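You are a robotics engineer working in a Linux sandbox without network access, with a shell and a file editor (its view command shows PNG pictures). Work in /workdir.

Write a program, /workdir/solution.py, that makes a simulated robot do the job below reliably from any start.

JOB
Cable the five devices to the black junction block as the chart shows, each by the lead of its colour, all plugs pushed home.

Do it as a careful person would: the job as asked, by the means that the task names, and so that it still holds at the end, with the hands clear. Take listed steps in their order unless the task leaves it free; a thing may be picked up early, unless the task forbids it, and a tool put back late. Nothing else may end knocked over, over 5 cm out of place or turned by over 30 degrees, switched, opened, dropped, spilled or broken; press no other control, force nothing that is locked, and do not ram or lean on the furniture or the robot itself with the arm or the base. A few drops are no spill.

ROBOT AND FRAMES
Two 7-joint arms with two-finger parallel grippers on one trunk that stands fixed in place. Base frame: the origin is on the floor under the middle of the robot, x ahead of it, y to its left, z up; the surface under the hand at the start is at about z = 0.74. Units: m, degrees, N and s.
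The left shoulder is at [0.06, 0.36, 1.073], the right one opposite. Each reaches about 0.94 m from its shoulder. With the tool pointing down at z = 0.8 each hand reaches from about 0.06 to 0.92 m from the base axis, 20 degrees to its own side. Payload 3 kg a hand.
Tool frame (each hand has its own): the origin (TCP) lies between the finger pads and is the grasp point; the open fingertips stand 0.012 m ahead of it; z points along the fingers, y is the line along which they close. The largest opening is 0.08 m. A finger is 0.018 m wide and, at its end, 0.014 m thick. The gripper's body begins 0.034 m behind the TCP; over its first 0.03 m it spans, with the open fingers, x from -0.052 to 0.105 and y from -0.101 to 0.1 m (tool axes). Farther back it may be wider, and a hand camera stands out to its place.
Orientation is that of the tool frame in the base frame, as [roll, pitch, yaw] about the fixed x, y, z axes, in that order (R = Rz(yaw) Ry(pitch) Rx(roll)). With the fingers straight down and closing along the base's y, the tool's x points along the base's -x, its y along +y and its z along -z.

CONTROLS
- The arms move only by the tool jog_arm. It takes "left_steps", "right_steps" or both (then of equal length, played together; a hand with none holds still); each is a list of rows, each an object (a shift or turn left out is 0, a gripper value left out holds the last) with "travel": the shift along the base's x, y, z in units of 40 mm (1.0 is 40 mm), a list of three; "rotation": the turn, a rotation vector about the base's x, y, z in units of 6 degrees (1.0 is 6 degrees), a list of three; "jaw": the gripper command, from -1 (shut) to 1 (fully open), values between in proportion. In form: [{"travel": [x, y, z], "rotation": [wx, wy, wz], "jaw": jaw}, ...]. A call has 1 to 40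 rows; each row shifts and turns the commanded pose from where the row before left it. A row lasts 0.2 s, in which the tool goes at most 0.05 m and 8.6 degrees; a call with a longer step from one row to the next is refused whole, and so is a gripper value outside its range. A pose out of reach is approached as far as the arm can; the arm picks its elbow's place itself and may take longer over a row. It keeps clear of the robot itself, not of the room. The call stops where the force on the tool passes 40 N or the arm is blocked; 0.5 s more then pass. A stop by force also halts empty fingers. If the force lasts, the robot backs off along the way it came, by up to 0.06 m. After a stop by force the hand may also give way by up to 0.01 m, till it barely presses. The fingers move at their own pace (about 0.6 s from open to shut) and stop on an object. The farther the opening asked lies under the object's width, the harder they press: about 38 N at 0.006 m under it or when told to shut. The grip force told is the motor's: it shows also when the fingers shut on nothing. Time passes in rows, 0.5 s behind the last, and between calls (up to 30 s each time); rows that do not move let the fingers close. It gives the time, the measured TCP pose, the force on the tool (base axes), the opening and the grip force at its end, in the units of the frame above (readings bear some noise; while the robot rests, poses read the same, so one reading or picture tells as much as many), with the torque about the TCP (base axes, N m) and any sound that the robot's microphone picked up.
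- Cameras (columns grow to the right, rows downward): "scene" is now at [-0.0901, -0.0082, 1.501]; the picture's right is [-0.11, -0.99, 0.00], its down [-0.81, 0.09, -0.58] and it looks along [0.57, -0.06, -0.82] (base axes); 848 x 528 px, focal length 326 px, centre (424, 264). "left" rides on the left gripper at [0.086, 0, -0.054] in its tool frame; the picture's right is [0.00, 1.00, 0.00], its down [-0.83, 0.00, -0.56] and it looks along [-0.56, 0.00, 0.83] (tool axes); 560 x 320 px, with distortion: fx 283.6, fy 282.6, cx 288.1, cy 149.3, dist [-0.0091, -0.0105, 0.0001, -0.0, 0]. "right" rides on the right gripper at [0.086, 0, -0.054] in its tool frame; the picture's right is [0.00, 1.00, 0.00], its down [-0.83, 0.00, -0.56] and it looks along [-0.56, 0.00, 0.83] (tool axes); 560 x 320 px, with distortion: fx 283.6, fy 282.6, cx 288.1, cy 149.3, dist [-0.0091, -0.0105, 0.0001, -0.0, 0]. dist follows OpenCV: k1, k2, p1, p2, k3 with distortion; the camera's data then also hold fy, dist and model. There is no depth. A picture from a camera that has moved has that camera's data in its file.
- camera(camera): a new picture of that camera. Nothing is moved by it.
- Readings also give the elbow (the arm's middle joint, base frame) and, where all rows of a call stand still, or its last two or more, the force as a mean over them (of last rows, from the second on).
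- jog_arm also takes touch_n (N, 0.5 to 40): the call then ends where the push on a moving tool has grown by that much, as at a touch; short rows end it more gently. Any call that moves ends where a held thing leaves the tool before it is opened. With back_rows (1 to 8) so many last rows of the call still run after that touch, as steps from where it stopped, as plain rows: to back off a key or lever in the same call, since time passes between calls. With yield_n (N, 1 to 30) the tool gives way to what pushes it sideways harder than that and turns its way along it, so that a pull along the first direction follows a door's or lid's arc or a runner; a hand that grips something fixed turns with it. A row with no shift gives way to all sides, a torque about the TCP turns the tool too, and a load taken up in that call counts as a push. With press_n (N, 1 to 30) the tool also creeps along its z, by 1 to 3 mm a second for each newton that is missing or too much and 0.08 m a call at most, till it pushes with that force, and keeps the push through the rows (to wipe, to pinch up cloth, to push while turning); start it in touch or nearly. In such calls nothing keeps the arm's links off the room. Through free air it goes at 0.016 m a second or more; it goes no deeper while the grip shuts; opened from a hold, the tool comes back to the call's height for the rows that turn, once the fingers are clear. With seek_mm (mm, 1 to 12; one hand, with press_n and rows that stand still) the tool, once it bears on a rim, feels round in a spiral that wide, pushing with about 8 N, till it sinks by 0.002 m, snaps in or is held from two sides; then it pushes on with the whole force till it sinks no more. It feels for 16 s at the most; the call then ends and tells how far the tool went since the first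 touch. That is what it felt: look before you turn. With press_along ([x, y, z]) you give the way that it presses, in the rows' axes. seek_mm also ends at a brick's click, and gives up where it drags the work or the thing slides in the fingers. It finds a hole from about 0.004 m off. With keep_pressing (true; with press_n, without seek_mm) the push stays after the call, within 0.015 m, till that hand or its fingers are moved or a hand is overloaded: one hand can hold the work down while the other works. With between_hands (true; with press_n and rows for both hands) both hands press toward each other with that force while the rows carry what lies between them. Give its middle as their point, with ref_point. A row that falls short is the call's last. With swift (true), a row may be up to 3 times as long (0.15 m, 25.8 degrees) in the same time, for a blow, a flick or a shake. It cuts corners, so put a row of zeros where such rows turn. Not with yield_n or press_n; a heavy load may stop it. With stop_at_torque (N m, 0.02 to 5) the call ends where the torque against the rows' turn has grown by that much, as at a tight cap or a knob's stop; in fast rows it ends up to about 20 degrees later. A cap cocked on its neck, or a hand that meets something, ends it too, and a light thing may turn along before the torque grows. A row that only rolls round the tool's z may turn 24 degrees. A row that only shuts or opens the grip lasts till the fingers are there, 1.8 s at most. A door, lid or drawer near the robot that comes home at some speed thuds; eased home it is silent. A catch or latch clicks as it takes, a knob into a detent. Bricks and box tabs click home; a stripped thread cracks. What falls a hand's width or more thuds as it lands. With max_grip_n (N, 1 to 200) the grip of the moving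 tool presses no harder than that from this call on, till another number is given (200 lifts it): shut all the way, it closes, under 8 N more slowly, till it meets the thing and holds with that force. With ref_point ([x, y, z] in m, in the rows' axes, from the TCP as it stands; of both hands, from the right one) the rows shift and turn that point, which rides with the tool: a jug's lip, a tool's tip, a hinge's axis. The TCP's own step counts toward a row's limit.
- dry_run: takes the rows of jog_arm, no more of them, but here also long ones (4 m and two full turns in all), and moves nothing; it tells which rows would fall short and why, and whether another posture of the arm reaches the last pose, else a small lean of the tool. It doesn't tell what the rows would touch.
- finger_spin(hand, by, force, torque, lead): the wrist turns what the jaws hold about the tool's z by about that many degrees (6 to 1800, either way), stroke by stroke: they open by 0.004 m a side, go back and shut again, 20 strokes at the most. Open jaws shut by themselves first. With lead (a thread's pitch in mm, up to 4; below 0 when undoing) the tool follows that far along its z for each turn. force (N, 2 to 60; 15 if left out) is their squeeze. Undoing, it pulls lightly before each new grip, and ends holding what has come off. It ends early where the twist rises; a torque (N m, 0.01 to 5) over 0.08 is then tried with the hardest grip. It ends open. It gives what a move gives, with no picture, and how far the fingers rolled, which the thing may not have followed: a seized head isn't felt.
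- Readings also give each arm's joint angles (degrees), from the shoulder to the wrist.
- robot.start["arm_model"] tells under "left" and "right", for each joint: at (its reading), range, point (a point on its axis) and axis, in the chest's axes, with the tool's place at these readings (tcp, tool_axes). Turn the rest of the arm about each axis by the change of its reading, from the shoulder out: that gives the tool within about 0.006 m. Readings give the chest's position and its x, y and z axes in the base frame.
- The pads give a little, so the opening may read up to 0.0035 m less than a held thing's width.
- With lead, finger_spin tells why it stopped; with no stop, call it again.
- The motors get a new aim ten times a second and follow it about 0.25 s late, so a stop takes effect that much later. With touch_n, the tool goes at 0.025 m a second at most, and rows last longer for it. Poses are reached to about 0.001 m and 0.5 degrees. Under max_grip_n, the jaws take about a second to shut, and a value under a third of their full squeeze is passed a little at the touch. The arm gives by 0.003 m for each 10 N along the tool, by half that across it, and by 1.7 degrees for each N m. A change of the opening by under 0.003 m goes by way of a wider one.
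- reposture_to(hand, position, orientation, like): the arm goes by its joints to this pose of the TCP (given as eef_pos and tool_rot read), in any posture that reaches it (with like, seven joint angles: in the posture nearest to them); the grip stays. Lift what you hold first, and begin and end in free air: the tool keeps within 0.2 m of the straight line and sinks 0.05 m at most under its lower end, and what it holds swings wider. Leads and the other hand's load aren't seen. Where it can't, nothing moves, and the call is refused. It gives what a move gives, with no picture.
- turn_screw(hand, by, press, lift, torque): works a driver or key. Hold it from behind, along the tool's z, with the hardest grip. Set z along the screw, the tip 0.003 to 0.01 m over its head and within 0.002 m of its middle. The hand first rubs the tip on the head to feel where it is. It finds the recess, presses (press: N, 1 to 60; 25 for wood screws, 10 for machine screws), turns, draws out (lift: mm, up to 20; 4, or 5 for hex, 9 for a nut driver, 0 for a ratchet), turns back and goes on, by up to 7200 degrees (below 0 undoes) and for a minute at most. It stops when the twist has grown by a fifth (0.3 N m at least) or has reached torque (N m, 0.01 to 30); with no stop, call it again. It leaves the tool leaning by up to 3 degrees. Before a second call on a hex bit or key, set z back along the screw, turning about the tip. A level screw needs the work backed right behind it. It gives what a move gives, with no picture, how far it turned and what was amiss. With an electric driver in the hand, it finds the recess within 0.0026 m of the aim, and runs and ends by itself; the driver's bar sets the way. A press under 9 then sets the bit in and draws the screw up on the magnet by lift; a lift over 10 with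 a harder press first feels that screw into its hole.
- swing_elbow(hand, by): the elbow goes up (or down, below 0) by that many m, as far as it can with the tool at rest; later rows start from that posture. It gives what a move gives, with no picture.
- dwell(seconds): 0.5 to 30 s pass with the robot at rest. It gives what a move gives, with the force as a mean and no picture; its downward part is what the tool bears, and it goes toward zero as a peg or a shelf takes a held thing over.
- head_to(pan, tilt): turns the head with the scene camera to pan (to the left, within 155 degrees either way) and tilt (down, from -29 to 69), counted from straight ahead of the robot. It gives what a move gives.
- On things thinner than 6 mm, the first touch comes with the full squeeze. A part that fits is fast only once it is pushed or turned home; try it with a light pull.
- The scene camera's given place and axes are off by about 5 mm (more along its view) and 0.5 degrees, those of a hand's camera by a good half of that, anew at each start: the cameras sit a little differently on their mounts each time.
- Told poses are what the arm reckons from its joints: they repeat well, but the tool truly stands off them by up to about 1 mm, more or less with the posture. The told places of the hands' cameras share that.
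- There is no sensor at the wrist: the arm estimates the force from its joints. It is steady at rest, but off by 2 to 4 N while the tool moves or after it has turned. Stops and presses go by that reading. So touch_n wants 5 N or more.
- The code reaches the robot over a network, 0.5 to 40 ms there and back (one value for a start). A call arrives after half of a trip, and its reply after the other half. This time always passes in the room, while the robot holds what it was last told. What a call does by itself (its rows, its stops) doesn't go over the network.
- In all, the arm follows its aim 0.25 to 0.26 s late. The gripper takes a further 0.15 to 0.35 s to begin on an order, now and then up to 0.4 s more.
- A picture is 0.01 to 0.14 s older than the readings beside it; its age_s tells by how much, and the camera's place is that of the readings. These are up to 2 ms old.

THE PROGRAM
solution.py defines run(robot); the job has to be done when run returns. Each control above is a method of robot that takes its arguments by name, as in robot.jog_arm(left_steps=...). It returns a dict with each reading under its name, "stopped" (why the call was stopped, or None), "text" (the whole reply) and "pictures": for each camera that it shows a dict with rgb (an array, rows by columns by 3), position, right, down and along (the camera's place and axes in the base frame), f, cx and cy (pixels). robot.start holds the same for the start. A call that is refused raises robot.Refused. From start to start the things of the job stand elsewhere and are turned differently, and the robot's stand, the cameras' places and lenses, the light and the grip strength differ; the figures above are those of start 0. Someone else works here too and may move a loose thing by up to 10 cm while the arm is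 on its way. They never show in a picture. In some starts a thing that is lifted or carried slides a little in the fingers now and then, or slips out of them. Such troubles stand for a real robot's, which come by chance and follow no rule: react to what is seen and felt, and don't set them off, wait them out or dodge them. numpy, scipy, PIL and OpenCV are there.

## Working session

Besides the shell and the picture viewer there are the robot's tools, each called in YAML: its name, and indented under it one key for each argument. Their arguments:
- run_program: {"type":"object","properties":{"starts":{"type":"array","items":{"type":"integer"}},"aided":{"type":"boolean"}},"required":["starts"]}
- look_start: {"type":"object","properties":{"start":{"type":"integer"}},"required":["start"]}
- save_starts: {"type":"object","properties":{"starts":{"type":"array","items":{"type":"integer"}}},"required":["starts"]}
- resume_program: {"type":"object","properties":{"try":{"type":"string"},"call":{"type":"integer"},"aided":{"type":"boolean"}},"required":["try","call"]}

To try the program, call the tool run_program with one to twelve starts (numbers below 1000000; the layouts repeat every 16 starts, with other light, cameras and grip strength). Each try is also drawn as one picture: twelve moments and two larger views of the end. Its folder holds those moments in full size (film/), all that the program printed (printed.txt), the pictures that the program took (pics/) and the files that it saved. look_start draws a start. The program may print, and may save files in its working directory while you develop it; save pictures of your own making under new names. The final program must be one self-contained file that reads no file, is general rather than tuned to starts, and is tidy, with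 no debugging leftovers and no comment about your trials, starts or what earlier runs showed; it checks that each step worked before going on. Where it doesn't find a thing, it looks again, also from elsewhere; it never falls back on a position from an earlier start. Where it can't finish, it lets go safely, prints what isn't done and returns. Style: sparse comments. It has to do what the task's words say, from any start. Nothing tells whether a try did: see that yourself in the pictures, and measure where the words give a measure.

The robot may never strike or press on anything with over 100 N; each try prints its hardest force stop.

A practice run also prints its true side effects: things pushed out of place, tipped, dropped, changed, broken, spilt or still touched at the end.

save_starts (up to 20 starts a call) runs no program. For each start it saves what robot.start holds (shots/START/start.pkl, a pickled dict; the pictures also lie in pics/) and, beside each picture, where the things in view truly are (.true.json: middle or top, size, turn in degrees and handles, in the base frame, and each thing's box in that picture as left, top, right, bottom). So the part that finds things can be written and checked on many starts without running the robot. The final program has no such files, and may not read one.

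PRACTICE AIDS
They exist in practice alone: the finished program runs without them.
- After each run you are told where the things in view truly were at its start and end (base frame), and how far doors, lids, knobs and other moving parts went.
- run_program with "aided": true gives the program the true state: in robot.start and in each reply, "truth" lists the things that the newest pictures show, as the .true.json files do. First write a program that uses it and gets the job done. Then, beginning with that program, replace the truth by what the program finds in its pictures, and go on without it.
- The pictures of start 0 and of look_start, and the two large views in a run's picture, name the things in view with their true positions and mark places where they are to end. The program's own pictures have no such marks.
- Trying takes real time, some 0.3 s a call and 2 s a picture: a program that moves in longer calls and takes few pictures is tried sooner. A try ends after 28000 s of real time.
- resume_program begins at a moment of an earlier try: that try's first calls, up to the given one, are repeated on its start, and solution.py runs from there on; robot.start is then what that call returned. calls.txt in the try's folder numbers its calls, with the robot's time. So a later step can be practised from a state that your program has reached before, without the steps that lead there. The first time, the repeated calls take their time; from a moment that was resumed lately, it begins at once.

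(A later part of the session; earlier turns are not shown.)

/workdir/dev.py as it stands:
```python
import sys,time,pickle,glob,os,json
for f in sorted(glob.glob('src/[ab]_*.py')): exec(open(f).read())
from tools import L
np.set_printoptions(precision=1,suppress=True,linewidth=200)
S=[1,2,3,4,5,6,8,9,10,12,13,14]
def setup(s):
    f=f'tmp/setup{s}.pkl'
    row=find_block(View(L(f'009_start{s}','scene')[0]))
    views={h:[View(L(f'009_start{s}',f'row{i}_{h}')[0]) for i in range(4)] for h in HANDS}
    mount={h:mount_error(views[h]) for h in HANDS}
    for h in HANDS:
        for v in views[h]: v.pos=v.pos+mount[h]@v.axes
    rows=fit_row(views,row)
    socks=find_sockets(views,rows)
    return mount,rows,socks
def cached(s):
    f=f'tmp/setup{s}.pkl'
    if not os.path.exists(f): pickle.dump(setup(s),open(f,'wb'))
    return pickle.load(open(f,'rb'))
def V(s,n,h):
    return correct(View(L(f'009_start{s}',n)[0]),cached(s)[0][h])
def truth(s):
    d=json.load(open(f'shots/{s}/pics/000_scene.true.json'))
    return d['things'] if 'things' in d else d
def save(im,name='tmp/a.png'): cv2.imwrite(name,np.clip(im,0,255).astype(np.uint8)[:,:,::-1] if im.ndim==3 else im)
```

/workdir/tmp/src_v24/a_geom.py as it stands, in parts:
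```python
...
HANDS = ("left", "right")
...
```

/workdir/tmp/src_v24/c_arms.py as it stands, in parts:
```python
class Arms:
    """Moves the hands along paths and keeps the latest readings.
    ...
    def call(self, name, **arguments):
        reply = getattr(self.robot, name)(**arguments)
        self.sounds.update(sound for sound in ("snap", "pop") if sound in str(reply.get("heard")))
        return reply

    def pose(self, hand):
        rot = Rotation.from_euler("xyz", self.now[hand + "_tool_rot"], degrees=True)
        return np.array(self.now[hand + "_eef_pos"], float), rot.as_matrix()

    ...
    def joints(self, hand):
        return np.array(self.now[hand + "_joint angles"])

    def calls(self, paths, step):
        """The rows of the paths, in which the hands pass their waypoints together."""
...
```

```bash
cd /workdir; python - <<'E'
import pickle,numpy as np
s=pickle.load(open('shots/0/start.pkl','rb'))
print(s['arm_model']['left'])
E
grep -h "SHORT" runs/02[34]_start*/log.txt | grep "\] {} SHORT" | cut -c1-230 | head -40; ls runs/024_start21 | head -20; head -5 runs/024_start21/calls.txt
```

```text
{'at': [5.35, 0.66, 0.15, 124.9, 0.16, 54.38, 5.42], 'range': [[-164.0, 164.0], [-99.0, 99.0], [-164.0, 164.0], [6.0, 174.0], [-164.0, 164.0], [-33.0, 179.0], [-209.0, 119.0]], 'point': [[0.06, 0.36, 0.0], [0.06, 0.36, 0.0], [0.0636, 0.3597, 0.316], [0.1457, 0.3518, 0.315], [0.5045, 0.3173, 0.1589], [0.5045, 0.3173, 0.1589], [0.5922, 0.3087, 0.052]], 'axis': [[0.0, 0.0, -1.0], [0.0932, 0.9957, 0.0], [-0.0115, 0.0011, -0.9999], [0.0957, 0.9954, 0.0], [-0.8098, 0.0779, 0.5815], [0.0941, 0.9956, -0.0023], [-0.0009, 0.0024, 1.0]], 'slides': [False, False, False, False, False, False, False], 'tcp': [0.5923, 0.3085, -0.048], 'tool_axes': [[-1.0, -0.0003, -0.0009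], [-0.0003, 1.0, -0.0024], [0.0009, -0.0024, -1.0]]}
    move ['right'] {} SHORT None None [(array([ 0.333, -0.498,  0.839]), array([-164.,    8.,  142.,  174.,   47.,    5.,  -68.]))]
    move ['left', 'right'] {} SHORT None stopped in row 11 (left hand): the arm was blocked (arm near the other arm); the commanded pose is now the mea [(array([0.297, 0.085, 0.885]), array([ 15., -11.,  38., 161.,  12.,  31., 119
    move ['left'] {} SHORT None None [(array([0.464, 0.22 , 0.908]), array([   5.,   16.,   20.,  124.,  163.,  -33., -142.]))]
    move ['left'] {} SHORT None None [(array([0.486, 0.121, 0.892]), array([  31.,   24.,    4.,  112.,  164.,  -33., -132.]))]
    move ['right'] {} SHORT None None [(array([ 0.35 , -0.374,  0.928]), array([-120.,   10.,  123.,  148.,  163.,  -33., -163.]))]
    move ['left'] {} SHORT None None [(array([0.482, 0.13 , 0.896]), array([  30.,   22.,    5.,  114.,  164.,  -33., -134.]))]
    move ['right'] {} SHORT None None [(array([ 0.306, -0.448,  0.84 ]), array([-59., -86., 108., 174.,  90.,  66.,  47.]))]
    move ['left'] {} SHORT None None [(array([0.308, 0.107, 0.863]), array([-25., -20.,  80., 161.,  36.,  32., 119.]))]
    move ['left'] {} SHORT None None [(array([0.308, 0.107, 0.863]), array([-25., -20.,  80., 161.,  36.,  32., 119.]))]
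    move ['right'] {} SHORT None None [(array([ 0.475, -0.202,  0.908]), array([  12.,   17.,   15.,  121.,  164.,  -33., -142.]))]
    move ['right'] {} SHORT None None [(array([ 0.484, -0.35 ,  0.88 ]), array([-123.,  -28.,  110.,  136., -118.,  -32.,  119.]))]
    move ['left'] {} SHORT None None [(array([0.29 , 0.181, 0.868]), array([-17., -61.,  85., 174.,  90.,  55., -22.]))]
    move ['left'] {} SHORT None None [(array([0.277, 0.161, 0.962]), array([-111.,   14.,  162.,  150.,  164.,  -33., -124.]))]
    move ['right'] {} SHORT None None [(array([0.283, 0.066, 0.889]), array([ -94.,  -26.,  165.,  114.,  162.,  -33., -106.]))]
    move ['right'] {} SHORT None None [(array([ 0.372, -0.376,  0.829]), array([ 29.,   9., -53., 174., -57., -24.,  17.]))]
    move ['left'] {} SHORT None None [(array([0.298, 0.124, 0.928]), array([ -36.,    5.,   87.,  140.,  165.,  -33., -117.]))]
    move ['left'] {} SHORT None None [(array([0.489, 0.065, 0.911]), array([  50.,   25.,  -10.,  108.,  164.,  -32., -125.]))]
    move ['left'] {} SHORT None None [(array([0.292, 0.484, 0.86 ]), array([-82., -86.,  92., 174.,  90.,  83.,  26.]))]
    move ['right'] {} SHORT None None [(array([ 0.408, -0.213,  0.903]), array([ -20.,   15.,   47.,  132.,  164.,  -33., -147.]))]
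    move ['right'] {} SHORT None None [(array([ 0.393, -0.395,  0.909]), array([  68.,   15.,  -88.,  145., -141.,  -33.,  119.]))]
    move ['left'] {} SHORT None None [(array([0.482, 0.4  , 0.917]), array([  56.,   22.,  -76.,  136., -126.,  -32.,  118.]))]
    move ['left', 'right'] {} SHORT None stopped in row 2 (left hand): the force on the tool passed its limit at 40 N (the readings are from after the  [(array([0.575, 0.415, 0.943]), array([ 33.,   3., -46., 144., -73.,   7.,  67
    move ['left', 'right'] {} SHORT None stopped in row 2 (left hand): the force on the tool passed its limit at 40 N (the readings are from after the  [(array([0.567, 0.415, 0.944]), array([ 33.,   2., -46., 145., -77.,   7.,  71
    move ['left'] {} SHORT None None [(array([0.493, 0.048, 0.907]), array([  52.,   27.,  -10.,  106.,  162.,  -33., -122.]))]
    move ['right'] {} SHORT None None [(array([ 0.478, -0.4  ,  0.918]), array([-123.,  -22.,  103.,  136., -126.,  -33.,  119.]))]
    move ['right'] {} SHORT None None [(array([ 0.31 , -0.526,  0.927]), array([ -43.,   -3.,    0.,  146., -165.,  -33.,  116.]))]
    move ['right'] {} SHORT None None [(array([ 0.476, -0.446,  0.921]), array([  42.,   18.,  -68.,  133., -133.,  -32.,  119.]))]
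    move ['right'] {} SHORT None None [(array([ 0.485, -0.35 ,  0.912]), array([-113.,  -26.,   99.,  138., -118.,  -33.,  119.]))]
    move ['left'] {} SHORT None None [(array([0.287, 0.048, 0.868]), array([152.,  22., -90., 155.,  37.,  35., 119.]))]
    move ['right'] {} SHORT None None [(array([ 0.29 , -0.483,  0.84 ]), array([-83., -70.,  94., 174.,  90.,  66.,  14.]))]
    move ['right'] {} SHORT None None [(array([0.306, 0.146, 0.845]), array([-47., -79.,  98., 112.,  74.,  82., 114.]))]
    move ['left'] {} SHORT None None [(array([0.314, 0.411, 0.913]), array([  56.,  -14.,  -64.,  152.,  163.,  -33., -172.]))]
    move ['left', 'right'] {} SHORT None stopped in row 13 (left hand): the arm was blocked (arm near the other arm); the commanded pose is now the mea [(array([0.294, 0.446, 0.885]), array([ -76.,  -85.,   82.,  174.,   80.,   87
    move ['right'] {} SHORT None None [(array([ 0.479, -0.116,  0.92 ]), array([  39.,   20.,   -2.,  115.,  163.,  -33., -130.]))]
    move ['right'] {} SHORT None None [(array([ 0.373, -0.041,  0.848]), array([  61.,   28.,   -8.,  116.,  163.,  -33., -112.]))]
    move ['right'] {} SHORT None None [(array([ 0.544, -0.352,  0.907]), array([  53.,   29.,  -68.,  129., -116.,  -32.,  119.]))]
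    move ['right'] {} SHORT None None [(array([ 0.285, -0.48 ,  0.822]), array([-86., -53.,  96., 174.,  90.,  48.,  12.]))]
    move ['right'] {} SHORT None None [(array([ 0.305, -0.24 ,  0.854]), array([-29., -71.,  90., 174.,  90.,  66., -16.]))]
    move ['right'] {} SHORT None None [(array([ 0.401, -0.439,  0.908]), array([  54.,   14.,  -80.,  142., -142.,  -32.,  119.]))]
    move ['left'] {} SHORT None None [(array([0.508, 0.05 , 0.79 ]), array([-86., -47., 132., 129.,  71.,  16.,  -9.]))]
calls.txt
film
film.png
log.txt
pics
printed.txt
solution.py
state009.pkl
state013.pkl
state017.pkl
state021.pkl
state025.pkl
state028.pkl
state032.pkl
state035.pkl
state039.pkl
state042.pkl
state045.pkl
state048.pkl
state051.pkl
1 3.1 s jog_arm
2 4.2 s head_to
3 4.2 s camera
4 8.9 s jog_arm
5 8.9 s camera
```

```bash
cd /workdir; grep -n "reposture" runs/024_start21/calls.txt | tail -12; grep -B3 -A1 "394.0 s" runs/024_start31/calls.txt; for r in runs/02[34]_start*; do grep -H -A1 "\] {} SHORT None None" $r/log.txt | grep -A1 -E "\[ ?0.(4[5-9]|5)" | cut -c1-200 | paste - - | cut -c1-300; done | head -20
cat > tmp/exp_escape.py <<'E'


def run(robot):
    arms = Arms(robot)
    hand = min(HANDS, key=lambda h: arms.pose(h)[0][2])
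    pos, rot = arms.pose(hand)
    print(hand, pos, arms.joints(hand), Rotation.from_matrix(rot).as_euler('xyz', degrees=True))
    for back in (0, 0.08):
        for turn in ((0, 0, 0), (0, -20, 0), (0, -40, 0), (0, -60, 0), (0, 30, 0), (30, 0, 0), (-30, 0, 0), (0, 0, 40), (0, 0, -40), (0, -40, 40), (0, -40, -40)):
            goal = (np.array([pos[0] - back, pos[1], 1.08]), Rotation.from_rotvec(turn, degrees=True).as_matrix() @ rot)
            t = arms.call('dry_run', **arms.calls({hand: [goal]}, 0.048)[0])['text']
            print(back, turn, t[:170].replace('\n', ' '))
E
cat src/a_geom.py src/c_arms.py tmp/exp_escape.py > solution.py
```

```text
127:127 143.2 s reposture_to
210:210 249.7 s reposture_to
212:212 254.7 s reposture_to
243:243 314.8 s reposture_to
258:258 346.2 s reposture_to
301:301 414.3 s reposture_to
316:316 439.8 s reposture_to
331:331 463.8 s reposture_to
346:346 489.9 s reposture_to
362:362 516.2 s reposture_to
363:363 518.0 s reposture_to
370:370 526.0 s reposture_to
276 389.6 s jog_arm
277 391.2 s jog_arm
278 391.9 s jog_arm
279 394.0 s reposture_to
280 395.5 s reposture_to
runs/023_start17/log.txt:    move ['left'] {} SHORT None None [(array([0.464, 0.22 , 0.908]), array([   5.,   16.,   20.,  124.,  163.,  -33., -142.]))]	runs/023_start17/log.txt-    reposture left True [ -3. -33.  -2. 151.  -2.  77.  -4.] 316.2
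--	runs/023_start17/log.txt:    move ['left'] {} SHORT None None [(array([0.486, 0.121, 0.892]), array([  31.,   24.,    4.,  112.,  164.,  -33., -132.]))]
runs/023_start17/log.txt-    reposture left True [ -3. -33.  -2. 151.  -2.  77.  -3.] 369.7	
runs/023_start19/log.txt:    move ['left'] {} SHORT None None [(array([0.482, 0.13 , 0.896]), array([  30.,   22.,    5.,  114.,  164.,  -33., -134.]))]	runs/023_start19/log.txt-    reposture left True [ -9. -33.   3. 151.   0.  77.  -7.] 524.7
runs/023_start22/log.txt:    move ['right'] {} SHORT None None [(array([ 0.475, -0.202,  0.908]), array([  12.,   17.,   15.,  121.,  164.,  -33., -142.]))]	runs/023_start22/log.txt-    reposture right True [  1. -33.   1. 151.   1.  77.   2.] 502.5
--	runs/023_start22/log.txt:    move ['right'] {} SHORT None None [(array([ 0.484, -0.35 ,  0.88 ]), array([-123.,  -28.,  110.,  136., -118.,  -32.,  119.]))]
runs/023_start22/log.txt-    reposture right True [  1. -33.   1. 151.   1.  77.   2.] 531.5	
runs/024_start1/log.txt:    move ['left'] {} SHORT None None [(array([0.489, 0.065, 0.911]), array([  50.,   25.,  -10.,  108.,  164.,  -32., -125.]))]	runs/024_start1/log.txt-    reposture left True [-11. -34.   3. 151.  -0.  77.  -8.] 477.4
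runs/024_start21/log.txt:    move ['left'] {} SHORT None None [(array([0.482, 0.4  , 0.917]), array([  56.,   22.,  -76.,  136., -126.,  -32.,  118.]))]	runs/024_start21/log.txt-    FORCE reposture_to {'hand': 'left', 'position': [np.float64(0.3659269773947333), np.float64(0.4013426353751881), np.fl
runs/024_start23/log.txt:    move ['left'] {} SHORT None None [(array([0.493, 0.048, 0.907]), array([  52.,   27.,  -10.,  106.,  162.,  -33., -122.]))]	runs/024_start23/log.txt-    reposture left True [  3. -33.   5. 150.   4.  77.   5.] 250.3
--	runs/024_start23/log.txt:    move ['right'] {} SHORT None None [(array([ 0.478, -0.4  ,  0.918]), array([-123.,  -22.,  103.,  136., -126.,  -33.,  119.]))]
runs/024_start23/log.txt-    reposture right True [  5. -33.   6. 150.   6.  77.   7.] 331.3	
runs/024_start24/log.txt:    move ['right'] {} SHORT None None [(array([ 0.476, -0.446,  0.921]), array([  42.,   18.,  -68.,  133., -133.,  -32.,  119.]))]	runs/024_start24/log.txt-    reposture right True [  0. -34.   0. 151.   0.  78.   0.] 459.1
--	runs/024_start24/log.txt:    move ['right'] {} SHORT None None [(array([ 0.485, -0.35 ,  0.912]), array([-113.,  -26.,   99.,  138., -118.,  -33.,  119.]))]
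runs/024_start24/log.txt-    reposture right True [  0. -34.   0. 151.   1.  78.   1.] 536.6	
runs/024_start27/log.txt:    move ['right'] {} SHORT None None [(array([ 0.479, -0.116,  0.92 ]), array([  39.,   20.,   -2.,  115.,  163.,  -33., -130.]))]	runs/024_start27/log.txt-    reposture right False [  39.   20.   -2.  115.  163.  -33. -130.] 367.6
runs/024_start29/log.txt:    move ['right'] {} SHORT None None [(array([ 0.544, -0.352,  0.907]), array([  53.,   29.,  -68.,  129., -116.,  -32.,  119.]))]	runs/024_start29/log.txt-    reposture right True [  1. -24.   1. 143.   1.  75.   1.] 443.8
runs/024_start30/log.txt:    move ['left'] {} SHORT None None [(array([0.508, 0.05 , 0.79 ]), array([-86., -47., 132., 129.,  71.,  16.,  -9.]))]	runs/024_start30/log.txt-    move ['left'] {'step': 0.008, 'touch_n': 6} SHORT None stopped in row 2 (left hand): the force on the tool changed by as much
--	runs/024_start30/log.txt:    move ['left'] {} SHORT None None [(array([0.487, 0.351, 0.913]), array([-114.,  -26.,  100.,  138., -119.,  -33.,  119.]))]
runs/024_start30/log.txt-    reposture left True [ -0. -34.   0. 151.   0.  78.   0.] 389.1	
```

resume_program:
  try: "024_start31"
  call: 278

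```text
start 31: the program ran to its end; ended at 392 s after 22 calls; force stops 0; side effects: none; picture: runs/025_start31/film.png
truly, at the start (base frame, m): orange lead middle [0.423, -0.011, 0.743]; orange plug middle [0.422, 0.261, 0.747], turned -180.0 degrees; orange plug middle [0.425, -0.283, 0.747], turned -180.0 degrees; green lead middle [0.282, 0.031, 0.743]; green plug middle [0.284, 0.303, 0.747], turned 180.0 degrees; green plug middle [0.281, -0.241, 0.747], turned 180.0 degrees; purple lead middle [0.492, -0.088, 0.743]; purple plug middle [0.482, 0.184, 0.747], turned -175.0 degrees; purple plug middle [0.486, -0.36, 0.747], turned 178.0 degrees; yellow lead middle [0.516, 0.061, 0.743]; yellow plug middle [0.506, 0.331, 0.747], turned 179.0 degrees; yellow plug middle [0.511, -0.209, 0.747], turned 172.0 degrees; black lead middle [0.347, -0.064, 0.743]; black plug middle [0.352, 0.208, 0.747], turned 179.0 degrees; black plug middle [0.341, -0.336, 0.747], turned 179.0 degrees; cabling chart middle [0.754, -0.072, 0.918], turned -89.0 degrees
truly, at the end (base frame, m): orange lead middle [0.405, 0.22, 0.76]; orange plug middle [0.537, 0.35, 0.782], turned 90.0 degrees; orange plug middle [0.537, 0.096, 0.781], turned -90.0 degrees; green lead middle [0.376, 0.179, 0.75]; green plug middle [0.304, 0.436, 0.748], turned -174.0 degrees; green plug middle [0.537, 0.004, 0.781], turned -90.0 degrees; purple lead middle [0.408, -0.054, 0.75]; purple plug middle [0.537, 0.141, 0.781], turned 93.0 degrees; purple plug middle [0.395, -0.319, 0.748], turned -176.0 degrees; yellow lead middle [0.381, -0.127, 0.752]; yellow plug middle [0.537, 0.05, 0.782], turned 90.0 degrees; yellow plug middle [0.347, -0.387, 0.748], turned -176.0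 degrees; black lead middle [0.416, -0.201, 0.759]; black plug middle [0.537, -0.042, 0.781], turned 90.0 degrees; black plug middle [0.537, -0.36, 0.782], turned -90.0 degrees
 0, 40) left hand would fall short: row 1, 2, 3, 4, 5 (row 1: joint 6, 7 at its end (1 is at the shoulder); short by 0.032 m and 7.0 degrees; another posture of the arm reaches t
0 (0, 0, -40) left hand would fall short: row 1, 2, 3, 4, 5 (row 1: joint 6, 7 at its end (1 is at the shoulder); short by 0.021 m and 5.0 degrees; another posture of the arm reaches t
0 (0, -40, 40) left hand would fall short: row 5, 6, 7 (row 5: joint 6, 7 at its end (1 is at the shoulder); short by 0.025 m and 8.0 degrees; another posture of the arm reaches the las
0 (0, -40, -40) every row is in reach
0.08 (0, 0, 0) left hand would fall short: row 1, 2, 3, 4 (row 1: joint 6, 7 at its end (1 is at the shoulder); short by 0.036 m and 1.0 degrees; another posture of the arm reaches the 
0.08 (0, -20, 0) left hand would fall short: row 4 (row 4: joint 6, 7 at its end (1 is at the shoulder); short by 0.048 m and 5.0 degrees; another posture of the arm reaches the last pose
0.08 (0, -40, 0) left hand would fall short: row 4, 5 (row 4: the arm would meet the robot's body; short by 0.005 m and 1.0 degrees; another posture of the arm reaches the last pose)
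0.08 (0, -60, 0) left hand would fall short: row 2, 4, 5, 6, 7, 8 (row 2: the arm can't take that pose from this posture; short by 0.007 m and 2.0 degrees; no clear posture reaches the la
0.08 (0, 30, 0) left hand would fall short: row 1, 2, 3, 4 (row 1: joint 6, 7 at its end (1 is at the shoulder); short by 0.045 m and 7.0 degrees; another posture of the arm reaches the 
0.08 (30, 0, 0) left hand would fall short: row 1, 2, 3, 4 (row 1: joint 6, 7 at its end (1 is at the shoulder); short by 0.041 m and 7.0 degrees; another posture of the arm reaches the 
0.08 (-30, 0, 0) left hand would fall short: row 1, 2, 3, 4 (row 1: joint 6, 7 at its end (1 is at the shoulder); short by 0.036 m and 6.0 degrees; another posture of the arm reaches the 
0.08 (0, 0, 40) left hand would fall short: row 1, 2, 3, 4, 5 (row 1: joint 6, 7 at its end (1 is at the shoulder); short by 0.035 m and 7.0 degrees; another posture of the arm reaches t
0.08 (0, 0, -40) left hand would fall short: row 1, 2, 3, 4, 5 (row 1: joint 6, 7 at its end (1 is at the shoulder); short by 0.013 m and 3.0 degrees; another posture of the arm reaches t
0.08 (0, -40, 40) left hand would fall short: row 5, 6, 7 (row 5: joint 6, 7 at its end (1 is at the shoulder); short by 0.028 m and 8.0 degrees; another posture of the arm reaches the las
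0.08 (0, -40, -40) every row is in reach
```

```bash
cd /workdir; cut -c1-200 runs/025_start31/printed.txt; ls runs | tail -3
```

```text
left [0.4869 0.3526 0.9127] [-113.9  -25.5   99.7  137.9 -118.6  -32.5  118.6] [-179.9   18.6  179.7]
0 (0, 0, 0) left hand would fall short: row 1, 2, 3, 4 (row 1: joint 6, 7 at its end (1 is at the shoulder); short by 0.038 m and 0.0 degrees; another posture of the arm reaches the 
0 (0, -20, 0) left hand would fall short: row 4 (row 4: joint 6, 7 at its end (1 is at the shoulder); short by 0.023 m and 2.0 degrees; another posture of the arm reaches the last pose
0 (0, -40, 0) every row is in reach
0 (0, -60, 0) left hand would fall short: row 2, 4, 6, 7, 8 (row 2: the arm can't take that pose from this posture; short by 0.007 m and 2.0 degrees; another posture of the arm reaches
0 (0, 30, 0) left hand would fall short: row 1, 2, 3, 4 (row 1: joint 6, 7 at its end (1 is at the shoulder); short by 0.041 m and 8.0 degrees; another posture of the arm reaches the 
0 (30, 0, 0) left hand would fall short: row 1, 2, 3, 4 (row 1: joint 6, 7 at its end (1 is at the shoulder); short by 0.039 m and 7.0 degrees; another posture of the arm reaches the 
0 (-30, 0, 0) left hand would fall short: row 1, 2, 3, 4 (row 1: joint 6, 7 at its end (1 is at the shoulder); short by 0.033 m and 6.0 degrees; another posture of the arm reaches the 
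0 (0, 0, 40) left hand would fall short: row 1, 2, 3, 4, 5 (row 1: joint 6, 7 at its end (1 is at the shoulder); short by 0.032 m and 7.0 degrees; another posture of the arm reaches t
0 (0, 0, -40) left hand would fall short: row 1, 2, 3, 4, 5 (row 1: joint 6, 7 at its end (1 is at the shoulder); short by 0.021 m and 5.0 degrees; another posture of the arm reaches t
0 (0, -40, 40) left hand would fall short: row 5, 6, 7 (row 5: joint 6, 7 at its end (1 is at the shoulder); short by 0.025 m and 8.0 degrees; another posture of the arm reaches the las
0 (0, -40, -40) every row is in reach
0.08 (0, 0, 0) left hand would fall short: row 1, 2, 3, 4 (row 1: joint 6, 7 at its end (1 is at the shoulder); short by 0.036 m and 1.0 degrees; another posture of the arm reaches the 
0.08 (0, -20, 0) left hand would fall short: row 4 (row 4: joint 6, 7 at its end (1 is at the shoulder); short by 0.048 m and 5.0 degrees; another posture of the arm reaches the last pose
0.08 (0, -40, 0) left hand would fall short: row 4, 5 (row 4: the arm would meet the robot's body; short by 0.005 m and 1.0 degrees; another posture of the arm reaches the last pose)
0.08 (0, -60, 0) left hand would fall short: row 2, 4, 5, 6, 7, 8 (row 2: the arm can't take that pose from this posture; short by 0.007 m and 2.0 degrees; no clear posture reaches the la
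0.08 (0, 30, 0) left hand would fall short: row 1, 2, 3, 4 (row 1: joint 6, 7 at its end (1 is at the shoulder); short by 0.045 m and 7.0 degrees; another posture of the arm reaches the 
0.08 (30, 0, 0) left hand would fall short: row 1, 2, 3, 4 (row 1: joint 6, 7 at its end (1 is at the shoulder); short by 0.041 m and 7.0 degrees; another posture of the arm reaches the 
0.08 (-30, 0, 0) left hand would fall short: row 1, 2, 3, 4 (row 1: joint 6, 7 at its end (1 is at the shoulder); short by 0.036 m and 6.0 degrees; another posture of the arm reaches the 
0.08 (0, 0, 40) left hand would fall short: row 1, 2, 3, 4, 5 (row 1: joint 6, 7 at its end (1 is at the shoulder); short by 0.035 m and 7.0 degrees; another posture of the arm reaches t
0.08 (0, 0, -40) left hand would fall short: row 1, 2, 3, 4, 5 (row 1: joint 6, 7 at its end (1 is at the shoulder); short by 0.013 m and 3.0 degrees; another posture of the arm reaches t
0.08 (0, -40, 40) left hand would fall short: row 5, 6, 7 (row 5: joint 6, 7 at its end (1 is at the shoulder); short by 0.028 m and 8.0 degrees; another posture of the arm reaches the las
0.08 (0, -40, -40) every row is in reach
024_start30
024_start31
025_start31
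```

```bash
cd /workdir; for r in runs/02[1-4]_start*; do grep -H -B3 -A4 "left the tool\|held thing\|has left" $r/log.txt | grep -v "survey\|cannot follow\|reposture" | cut -c1-210; done | cut -d/ -f2- | sed 's/log.txt//' | head -90
```

```text
022_start17/-  choose ('left', 'orange', 'd0.091 u0.310', 'to 0.309', ('ends', 5, 12, 1.64))
022_start17/-  close v22 ('off', array([ 0., -0.,  0.]), 0.91, 'ends', 12, 'z0.7620', 1.64)
022_start17/-  take True w 0.0452 z0.7617
022_start17/:    move ['left'] {'step': 0.03} SHORT None stopped in row 4 (left hand): the held thing left the tool; the commanded pose is now the measured one 
022_start17/-  put False d0.174 u0.437 z0.7722
022_start17/-  choose ('left', 'green', 'd0.296 u-0.026', 'to -0.037', ('final', -99, 20, 0.0))
022_start17/-  close v25 ('off', array([-1.5,  1. ,  0. ]), 0.89, 'final', 20, 'z0.7556', 0.0)
022_start24/-  choose ('right', 'orange', 'd0.115 u-0.205', 'to 0.049', ('ends', -3, 12, 1.63))
022_start24/-  close v25 ('off', array([0.5, 0. , 0. ]), 0.82, 'ends', 12, 'z0.7620', 1.63)
022_start24/-  take True w 0.0451 z0.7620
022_start24/:    move ['right'] {'step': 0.03} SHORT None stopped in row 3 (right hand): the held thing left the tool; the commanded pose is now the measured one 
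022_start24/-  put False d0.163 u-0.198 z0.7709
022_start24/-  choose ('right', 'orange', 'd0.114 u-0.200', 'to 0.049', ('ends', -3, 12, 2.19))
022_start24/-  close v28 ('off', array([ 0. , -0.5,  0. ]), 0.81, 'ends', 12, 'z0.7620', 2.19)
022_start24/-  take True w 0.0451 z0.7621
022_start24/:    move ['right'] {'step': 0.03} SHORT None stopped in row 3 (right hand): the held thing left the tool; the commanded pose is now the measured one 
022_start24/-  put True d0.163 u-0.190 z0.7620
022_start24/-  choose ('right', 'orange', 'd0.114 u-0.196', 'to 0.049', ('ends', -3, 12, 2.21))
022_start24/-  close v31 ('off', array([ 0., -1.,  0.]), 0.83, 'ends', 12, 'z0.7620', 2.21)
022_start25/-  choose ('right', 'orange', 'd0.139 u-0.253', 'to 0.040', ('ends', 15, 12, 1.67))
022_start25/-  close v31 ('off', array([0.5, 1. , 0. ]), 0.92, 'ends', 12, 'z0.7620', 1.67)
022_start25/-  take True w 0.0337 z0.7658
022_start25/:    move ['right'] {'step': 0.03} SHORT None stopped in row 3 (right hand): the held thing left the tool; the commanded pose is now the measured one 
022_start25/-  put False d0.107 u-0.253 z0.7742
022_start25/-  choose ('right', 'orange', 'd0.140 u-0.254', 'to 0.040', ('final', -68, 20, 2.2))
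022_start25/-  close v34 ('off', array([0., 1., 0.]), 0.85, 'final', 20, 'z0.7592', 2.2)
022_start30/-  close v31 ('off', array([ 0.5, -2. ,  0. ]), 0.77, 'ends', 26, 'z0.7621', 3.18)
022_start30/-    move ['left'] {'step': 0.008, 'touch_n': 6} SHORT None stopped in row 3 (left hand): the force on the tool changed by as much as was asked; the commanded pose now li 
022_start30/-  take True w 0.0345 z0.7635
022_start30/:    move ['left'] {'step': 0.03} SHORT None stopped in row 3 (left hand): the held thing left the tool; the commanded pose is now the measured one 
022_start30/-    move ['left'] {'step': 0.03} SHORT None None 
022_start30/-  put False d0.116 u0.193 z0.7847
022_start30/-  choose ('left', 'orange', 'd0.024 u0.177', 'to 0.291', ('ends', -7, 26, 3.74))
--
022_start30/-  choose ('left', 'orange', 'd0.026 u0.184', 'to 0.291', ('ends', -4, 26, 4.29))
022_start30/-  close v37 ('off', array([ 1., -1.,  0.]), 0.81, 'ends', 26, 'z0.7621', 4.29)
022_start30/-  take True w 0.0338 z0.7625
022_start30/:    move ['left'] {'step': 0.03} SHORT None stopped in row 3 (left hand): the held thing left the tool; the commanded pose is now the measured one 
022_start30/-    move ['left'] {'step': 0.03} SHORT None None 
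022_start30/-  put False d0.114 u0.195 z0.7848
022_start30/-  choose ('left', 'orange', 'd0.024 u0.191', 'to 0.291', ('ends', -5, 26, 4.86))
022_start30/-  close v40 ('off', array([ 1., -1.,  0.]), 0.81, 'ends', 26, 'z0.7621', 4.85)
022_start30/-  take True w 0.0345 z0.7629
022_start30/:    move ['left'] {'step': 0.03} SHORT None stopped in row 3 (left hand): the held thing left the tool; the commanded pose is now the measured one 
022_start30/-    move ['left'] {'step': 0.03} SHORT None None 
022_start30/-  put False d0.110 u0.196 z0.7839
022_start30/-  choose ('right', 'black', 'd0.226 u-0.191', 'to -0.420', ('final', -98, 20, 0.0))
--
022_start30/-  choose ('right', 'purple', 'd0.193 u-0.224', 'to -0.200', ('ends', -14, 12, 1.67))
022_start30/-  close v68 ('off', array([-0.5,  0. ,  0. ]), 0.78, 'ends', 12, 'z0.7620', 1.67)
022_start30/-  take True w 0.0439 z0.7647
022_start30/:    move ['right'] {'step': 0.03} SHORT None stopped in row 3 (right hand): the held thing left the tool; the commanded pose is now the measured one 
022_start30/-  put False d0.144 u-0.228 z0.7727
022_start30/-  choose ('right', 'purple', 'd0.195 u-0.223', 'to -0.200', ('corners', 2, 20, 1.98))
022_start30/-  close v71 ('off', array([0. , 0.5, 0. ]), 0.83, 'ends', 12, 'z0.7620', 2.22)
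022_start31/-    move ['right'] {'step': 0.008, 'touch_n': 6} SHORT None stopped in row 3 (right hand): the force on the tool changed by as much as was asked; the commanded pose now l 
022_start31/-    move ['right'] {'step': 0.008, 'touch_n': 9} SHORT None stopped in row 1 (right hand): the force on the tool changed by as much as was asked; the commanded pose now l 
022_start31/-  take True w 0.0452 z0.7593
022_start31/:    move ['right'] {'step': 0.03} SHORT None stopped in row 7 (right hand): the held thing left the tool; the commanded pose is now the measured one 
022_start31/-  put False d0.124 u-0.563 z0.7699
022_start31/-  choose ('right', 'yellow', 'd0.078 u-0.354', 'to -0.311', ('ends', -8, 12, 1.65))
022_start31/-  close v22 ('off', array([ 2. , -1.5,  0. ]), 0.9, 'ends', 12, 'z0.7620', 1.65)
023_start17/-  take True w 0.0452 z0.7625
023_start17/-  close v23 ('off', array([ 0.5, -0.5,  0. ]), 0.9, 'ends', 12, 'z0.7620', 1.64)
023_start17/-  take True w 0.0452 z0.7620
023_start17/:    move ['right', 'left'] {'step': 0.03} SHORT None stopped in row 3 (left hand): the held thing left the tool; the commanded pose is now the measured one 
023_start17/-  put False d0.199 u0.041 d0.197 u0.590
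023_start17/-  choose ('right', 'yellow', 'd0.047 u-0.314', 'to -0.291', ('ends', 5, 12, 1.64))
023_start17/-  spot d0.220 u-0.580
023_start19/-  take True w 0.0455 z0.7550
023_start19/-  close v19 ('off', array([-1., -7.,  0.]), 0.9, 'ends', 12, 'z0.7620', 1.62)
023_start19/-  take True w 0.0452 z0.7619
023_start19/:    move ['right', 'left'] {'step': 0.03} SHORT None stopped in row 6 (right hand): the held thing left the tool; the commanded pose is now the measured one 
023_start19/-  put False d0.213 u-0.586 d0.199 u-0.038
023_start19/-    move ['right'] {} SHORT None None [(array([ 0.35 , -0.374,  0.928]), array([-120.,   10.,  123.,  148.,  163.,  -33., -163.]))]
--
023_start19/-  take True w 0.0455 z0.7618
023_start19/-  close v27 ('off', array([-1. , -1.5,  0. ]), 0.83, 'side', 4, 'z0.7574', 1.3)
023_start19/-  take True w 0.0139 z0.7571
023_start19/:    move ['left', 'right'] {'step': 0.03} SHORT None stopped in row 20 (left hand): the held thing left the tool; the commanded pose is now the measured one 
023_start19/-  put False d0.210 u0.588 d0.211 u0.048
023_start19/-  choose ('left', 'purple', 'd0.040 u0.119', 'to 0.096', ('corners', -18, 20, 1.79))
--
023_start19/-  choose ('right', 'purple', 'd0.142 u-0.405', 'to -0.186', ('side', -102, 4, 1.0))
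023_start19/-  spot d0.175 u-0.580
023_start19/-  close v30 ('off', array([0.5, 0. , 0. ]), 0.88, 'corners', 20, 'z0.7552', 1.79)
023_start19/:    move ['left'] {'max_grip_n': 12} SHORT None stopped in row 1 (left hand): the held thing left the tool; the commanded pose is now the measured one 
023_start19/-  take True w 0.0458 z0.7547
023_start19/-  close v31 ('off', array([-1.5, -1.5,  0. ]), 0.84, 'side', 4, 'z0.7538', 1.0)
023_start19/-  take True w 0.0139 z0.7539grep: runs/021_start1/log.txt: No such file or directory
grep: runs/021_start10/log.txt: No such file or directory
grep: runs/021_start14/log.txt: No such file or directory
grep: runs/021_start15/log.txt: No such file or directory
grep: runs/021_start3/log.txt: No such file or directory
grep: runs/021_start6/log.txt: No such file or directory
grep: runs/021_start8/log.txt: No such file or directory
grep: runs/021_start9/log.txt: No such file or directory
```

```bash
cd /workdir; ./lg.sh 024_start1 | head -14 | cut -c1-330; python mont.py 024_start3 9 13 17 21 25 29 33 37
```

```text
== 024_start1

v9 [cf14]l gr(258,194)>185 (ends,-2,-25,1.96) |spot d0.245 u0.580 r gr(272,-337)>-50 (side,-92,4,1.0) |spot d0.245 u0.050 e.87 CLOSE-NONE 
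v13 [cf8]r bl(209,-206)>-414 (side,85,4,1.6) |spot d0.230 u-0.580 l bl(164,324)>-96 (side,85,4,1.0) |spot d0.230 u-0.050 s.88 s.84 put 
v17 r pu(195,-392)>-193 (side,-94,4,1.3) |spot d0.170 u-0.580 l pu(173,139)>88 (side,86,4,1.0) |spot d0.170 u-0.050 s.84 s.85 put 
v21 [cf15]l gr(261,191)>185 (ends,-4,-25,1.96) |spot d0.260 u0.580 r gr(272,-339)>-50 (side,-91,4,1.8) |spot d0.260 u0.050 e.85 CLOSE-NONE 
v25 [cf19]l gr(263,189)>185 (ends,-5,-25,1.97) |spot d0.260 u0.580 r gr(272,-341)>-50 (ends,-2,-25,1.96) |spot d0.260 u0.050 e.86 e.82 put 
v29 [cf4]r ye(38,-328)>-303 (corners,14,20,1.77) |spot d0.270 u-0.580 l ye(109,194)>-4 (side,116,4,1.3) |spot d0.270 u-0.050 c.91 s.85 put |move [right] {} SHORT None None [(([ 0.372, -0.376, 0.829]), ([ 29., 9., -53., 174., -57., -24., 17.]))] 
v33 r or(18,-243)>42 (cable,-8,4,3.1) |spot d0.145 u0.050 l or(139,204)>295 (side,71,4,1.0) |spot d0.145 u0.580 c.64 s.85 put 
v37 [cf3]l ye(171,312)>-4 (ends,4,12,1.63) |spot d0.270 u-0.050 r ye(185,-218)>-303 (side,87,4,1.6) |spot d0.270 u-0.580 e.9 s.79 put |move [left] {} SHORT None None [(([0.298, 0.124, 0.928]), ([ -36., 5., 87., 140., 165., -33., -117.]))] 
v41 r or(169,-170)>42 (side,-13,4,1.3) |spot d0.210 u0.050 l or(208,267)>295 (side,77,4,1.24) |spot d0.210 u0.580 s.85 s.85 put 
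v45 l pu(169,-47)>88 (final,90,20,0.0) f.86 OK 
v48 r or(212,50)>42 (final,-88,20,0.0) f.89 OK 
v51 l bl(233,-52)>-96 (ends,1,12,1.62) e.93 put 
```

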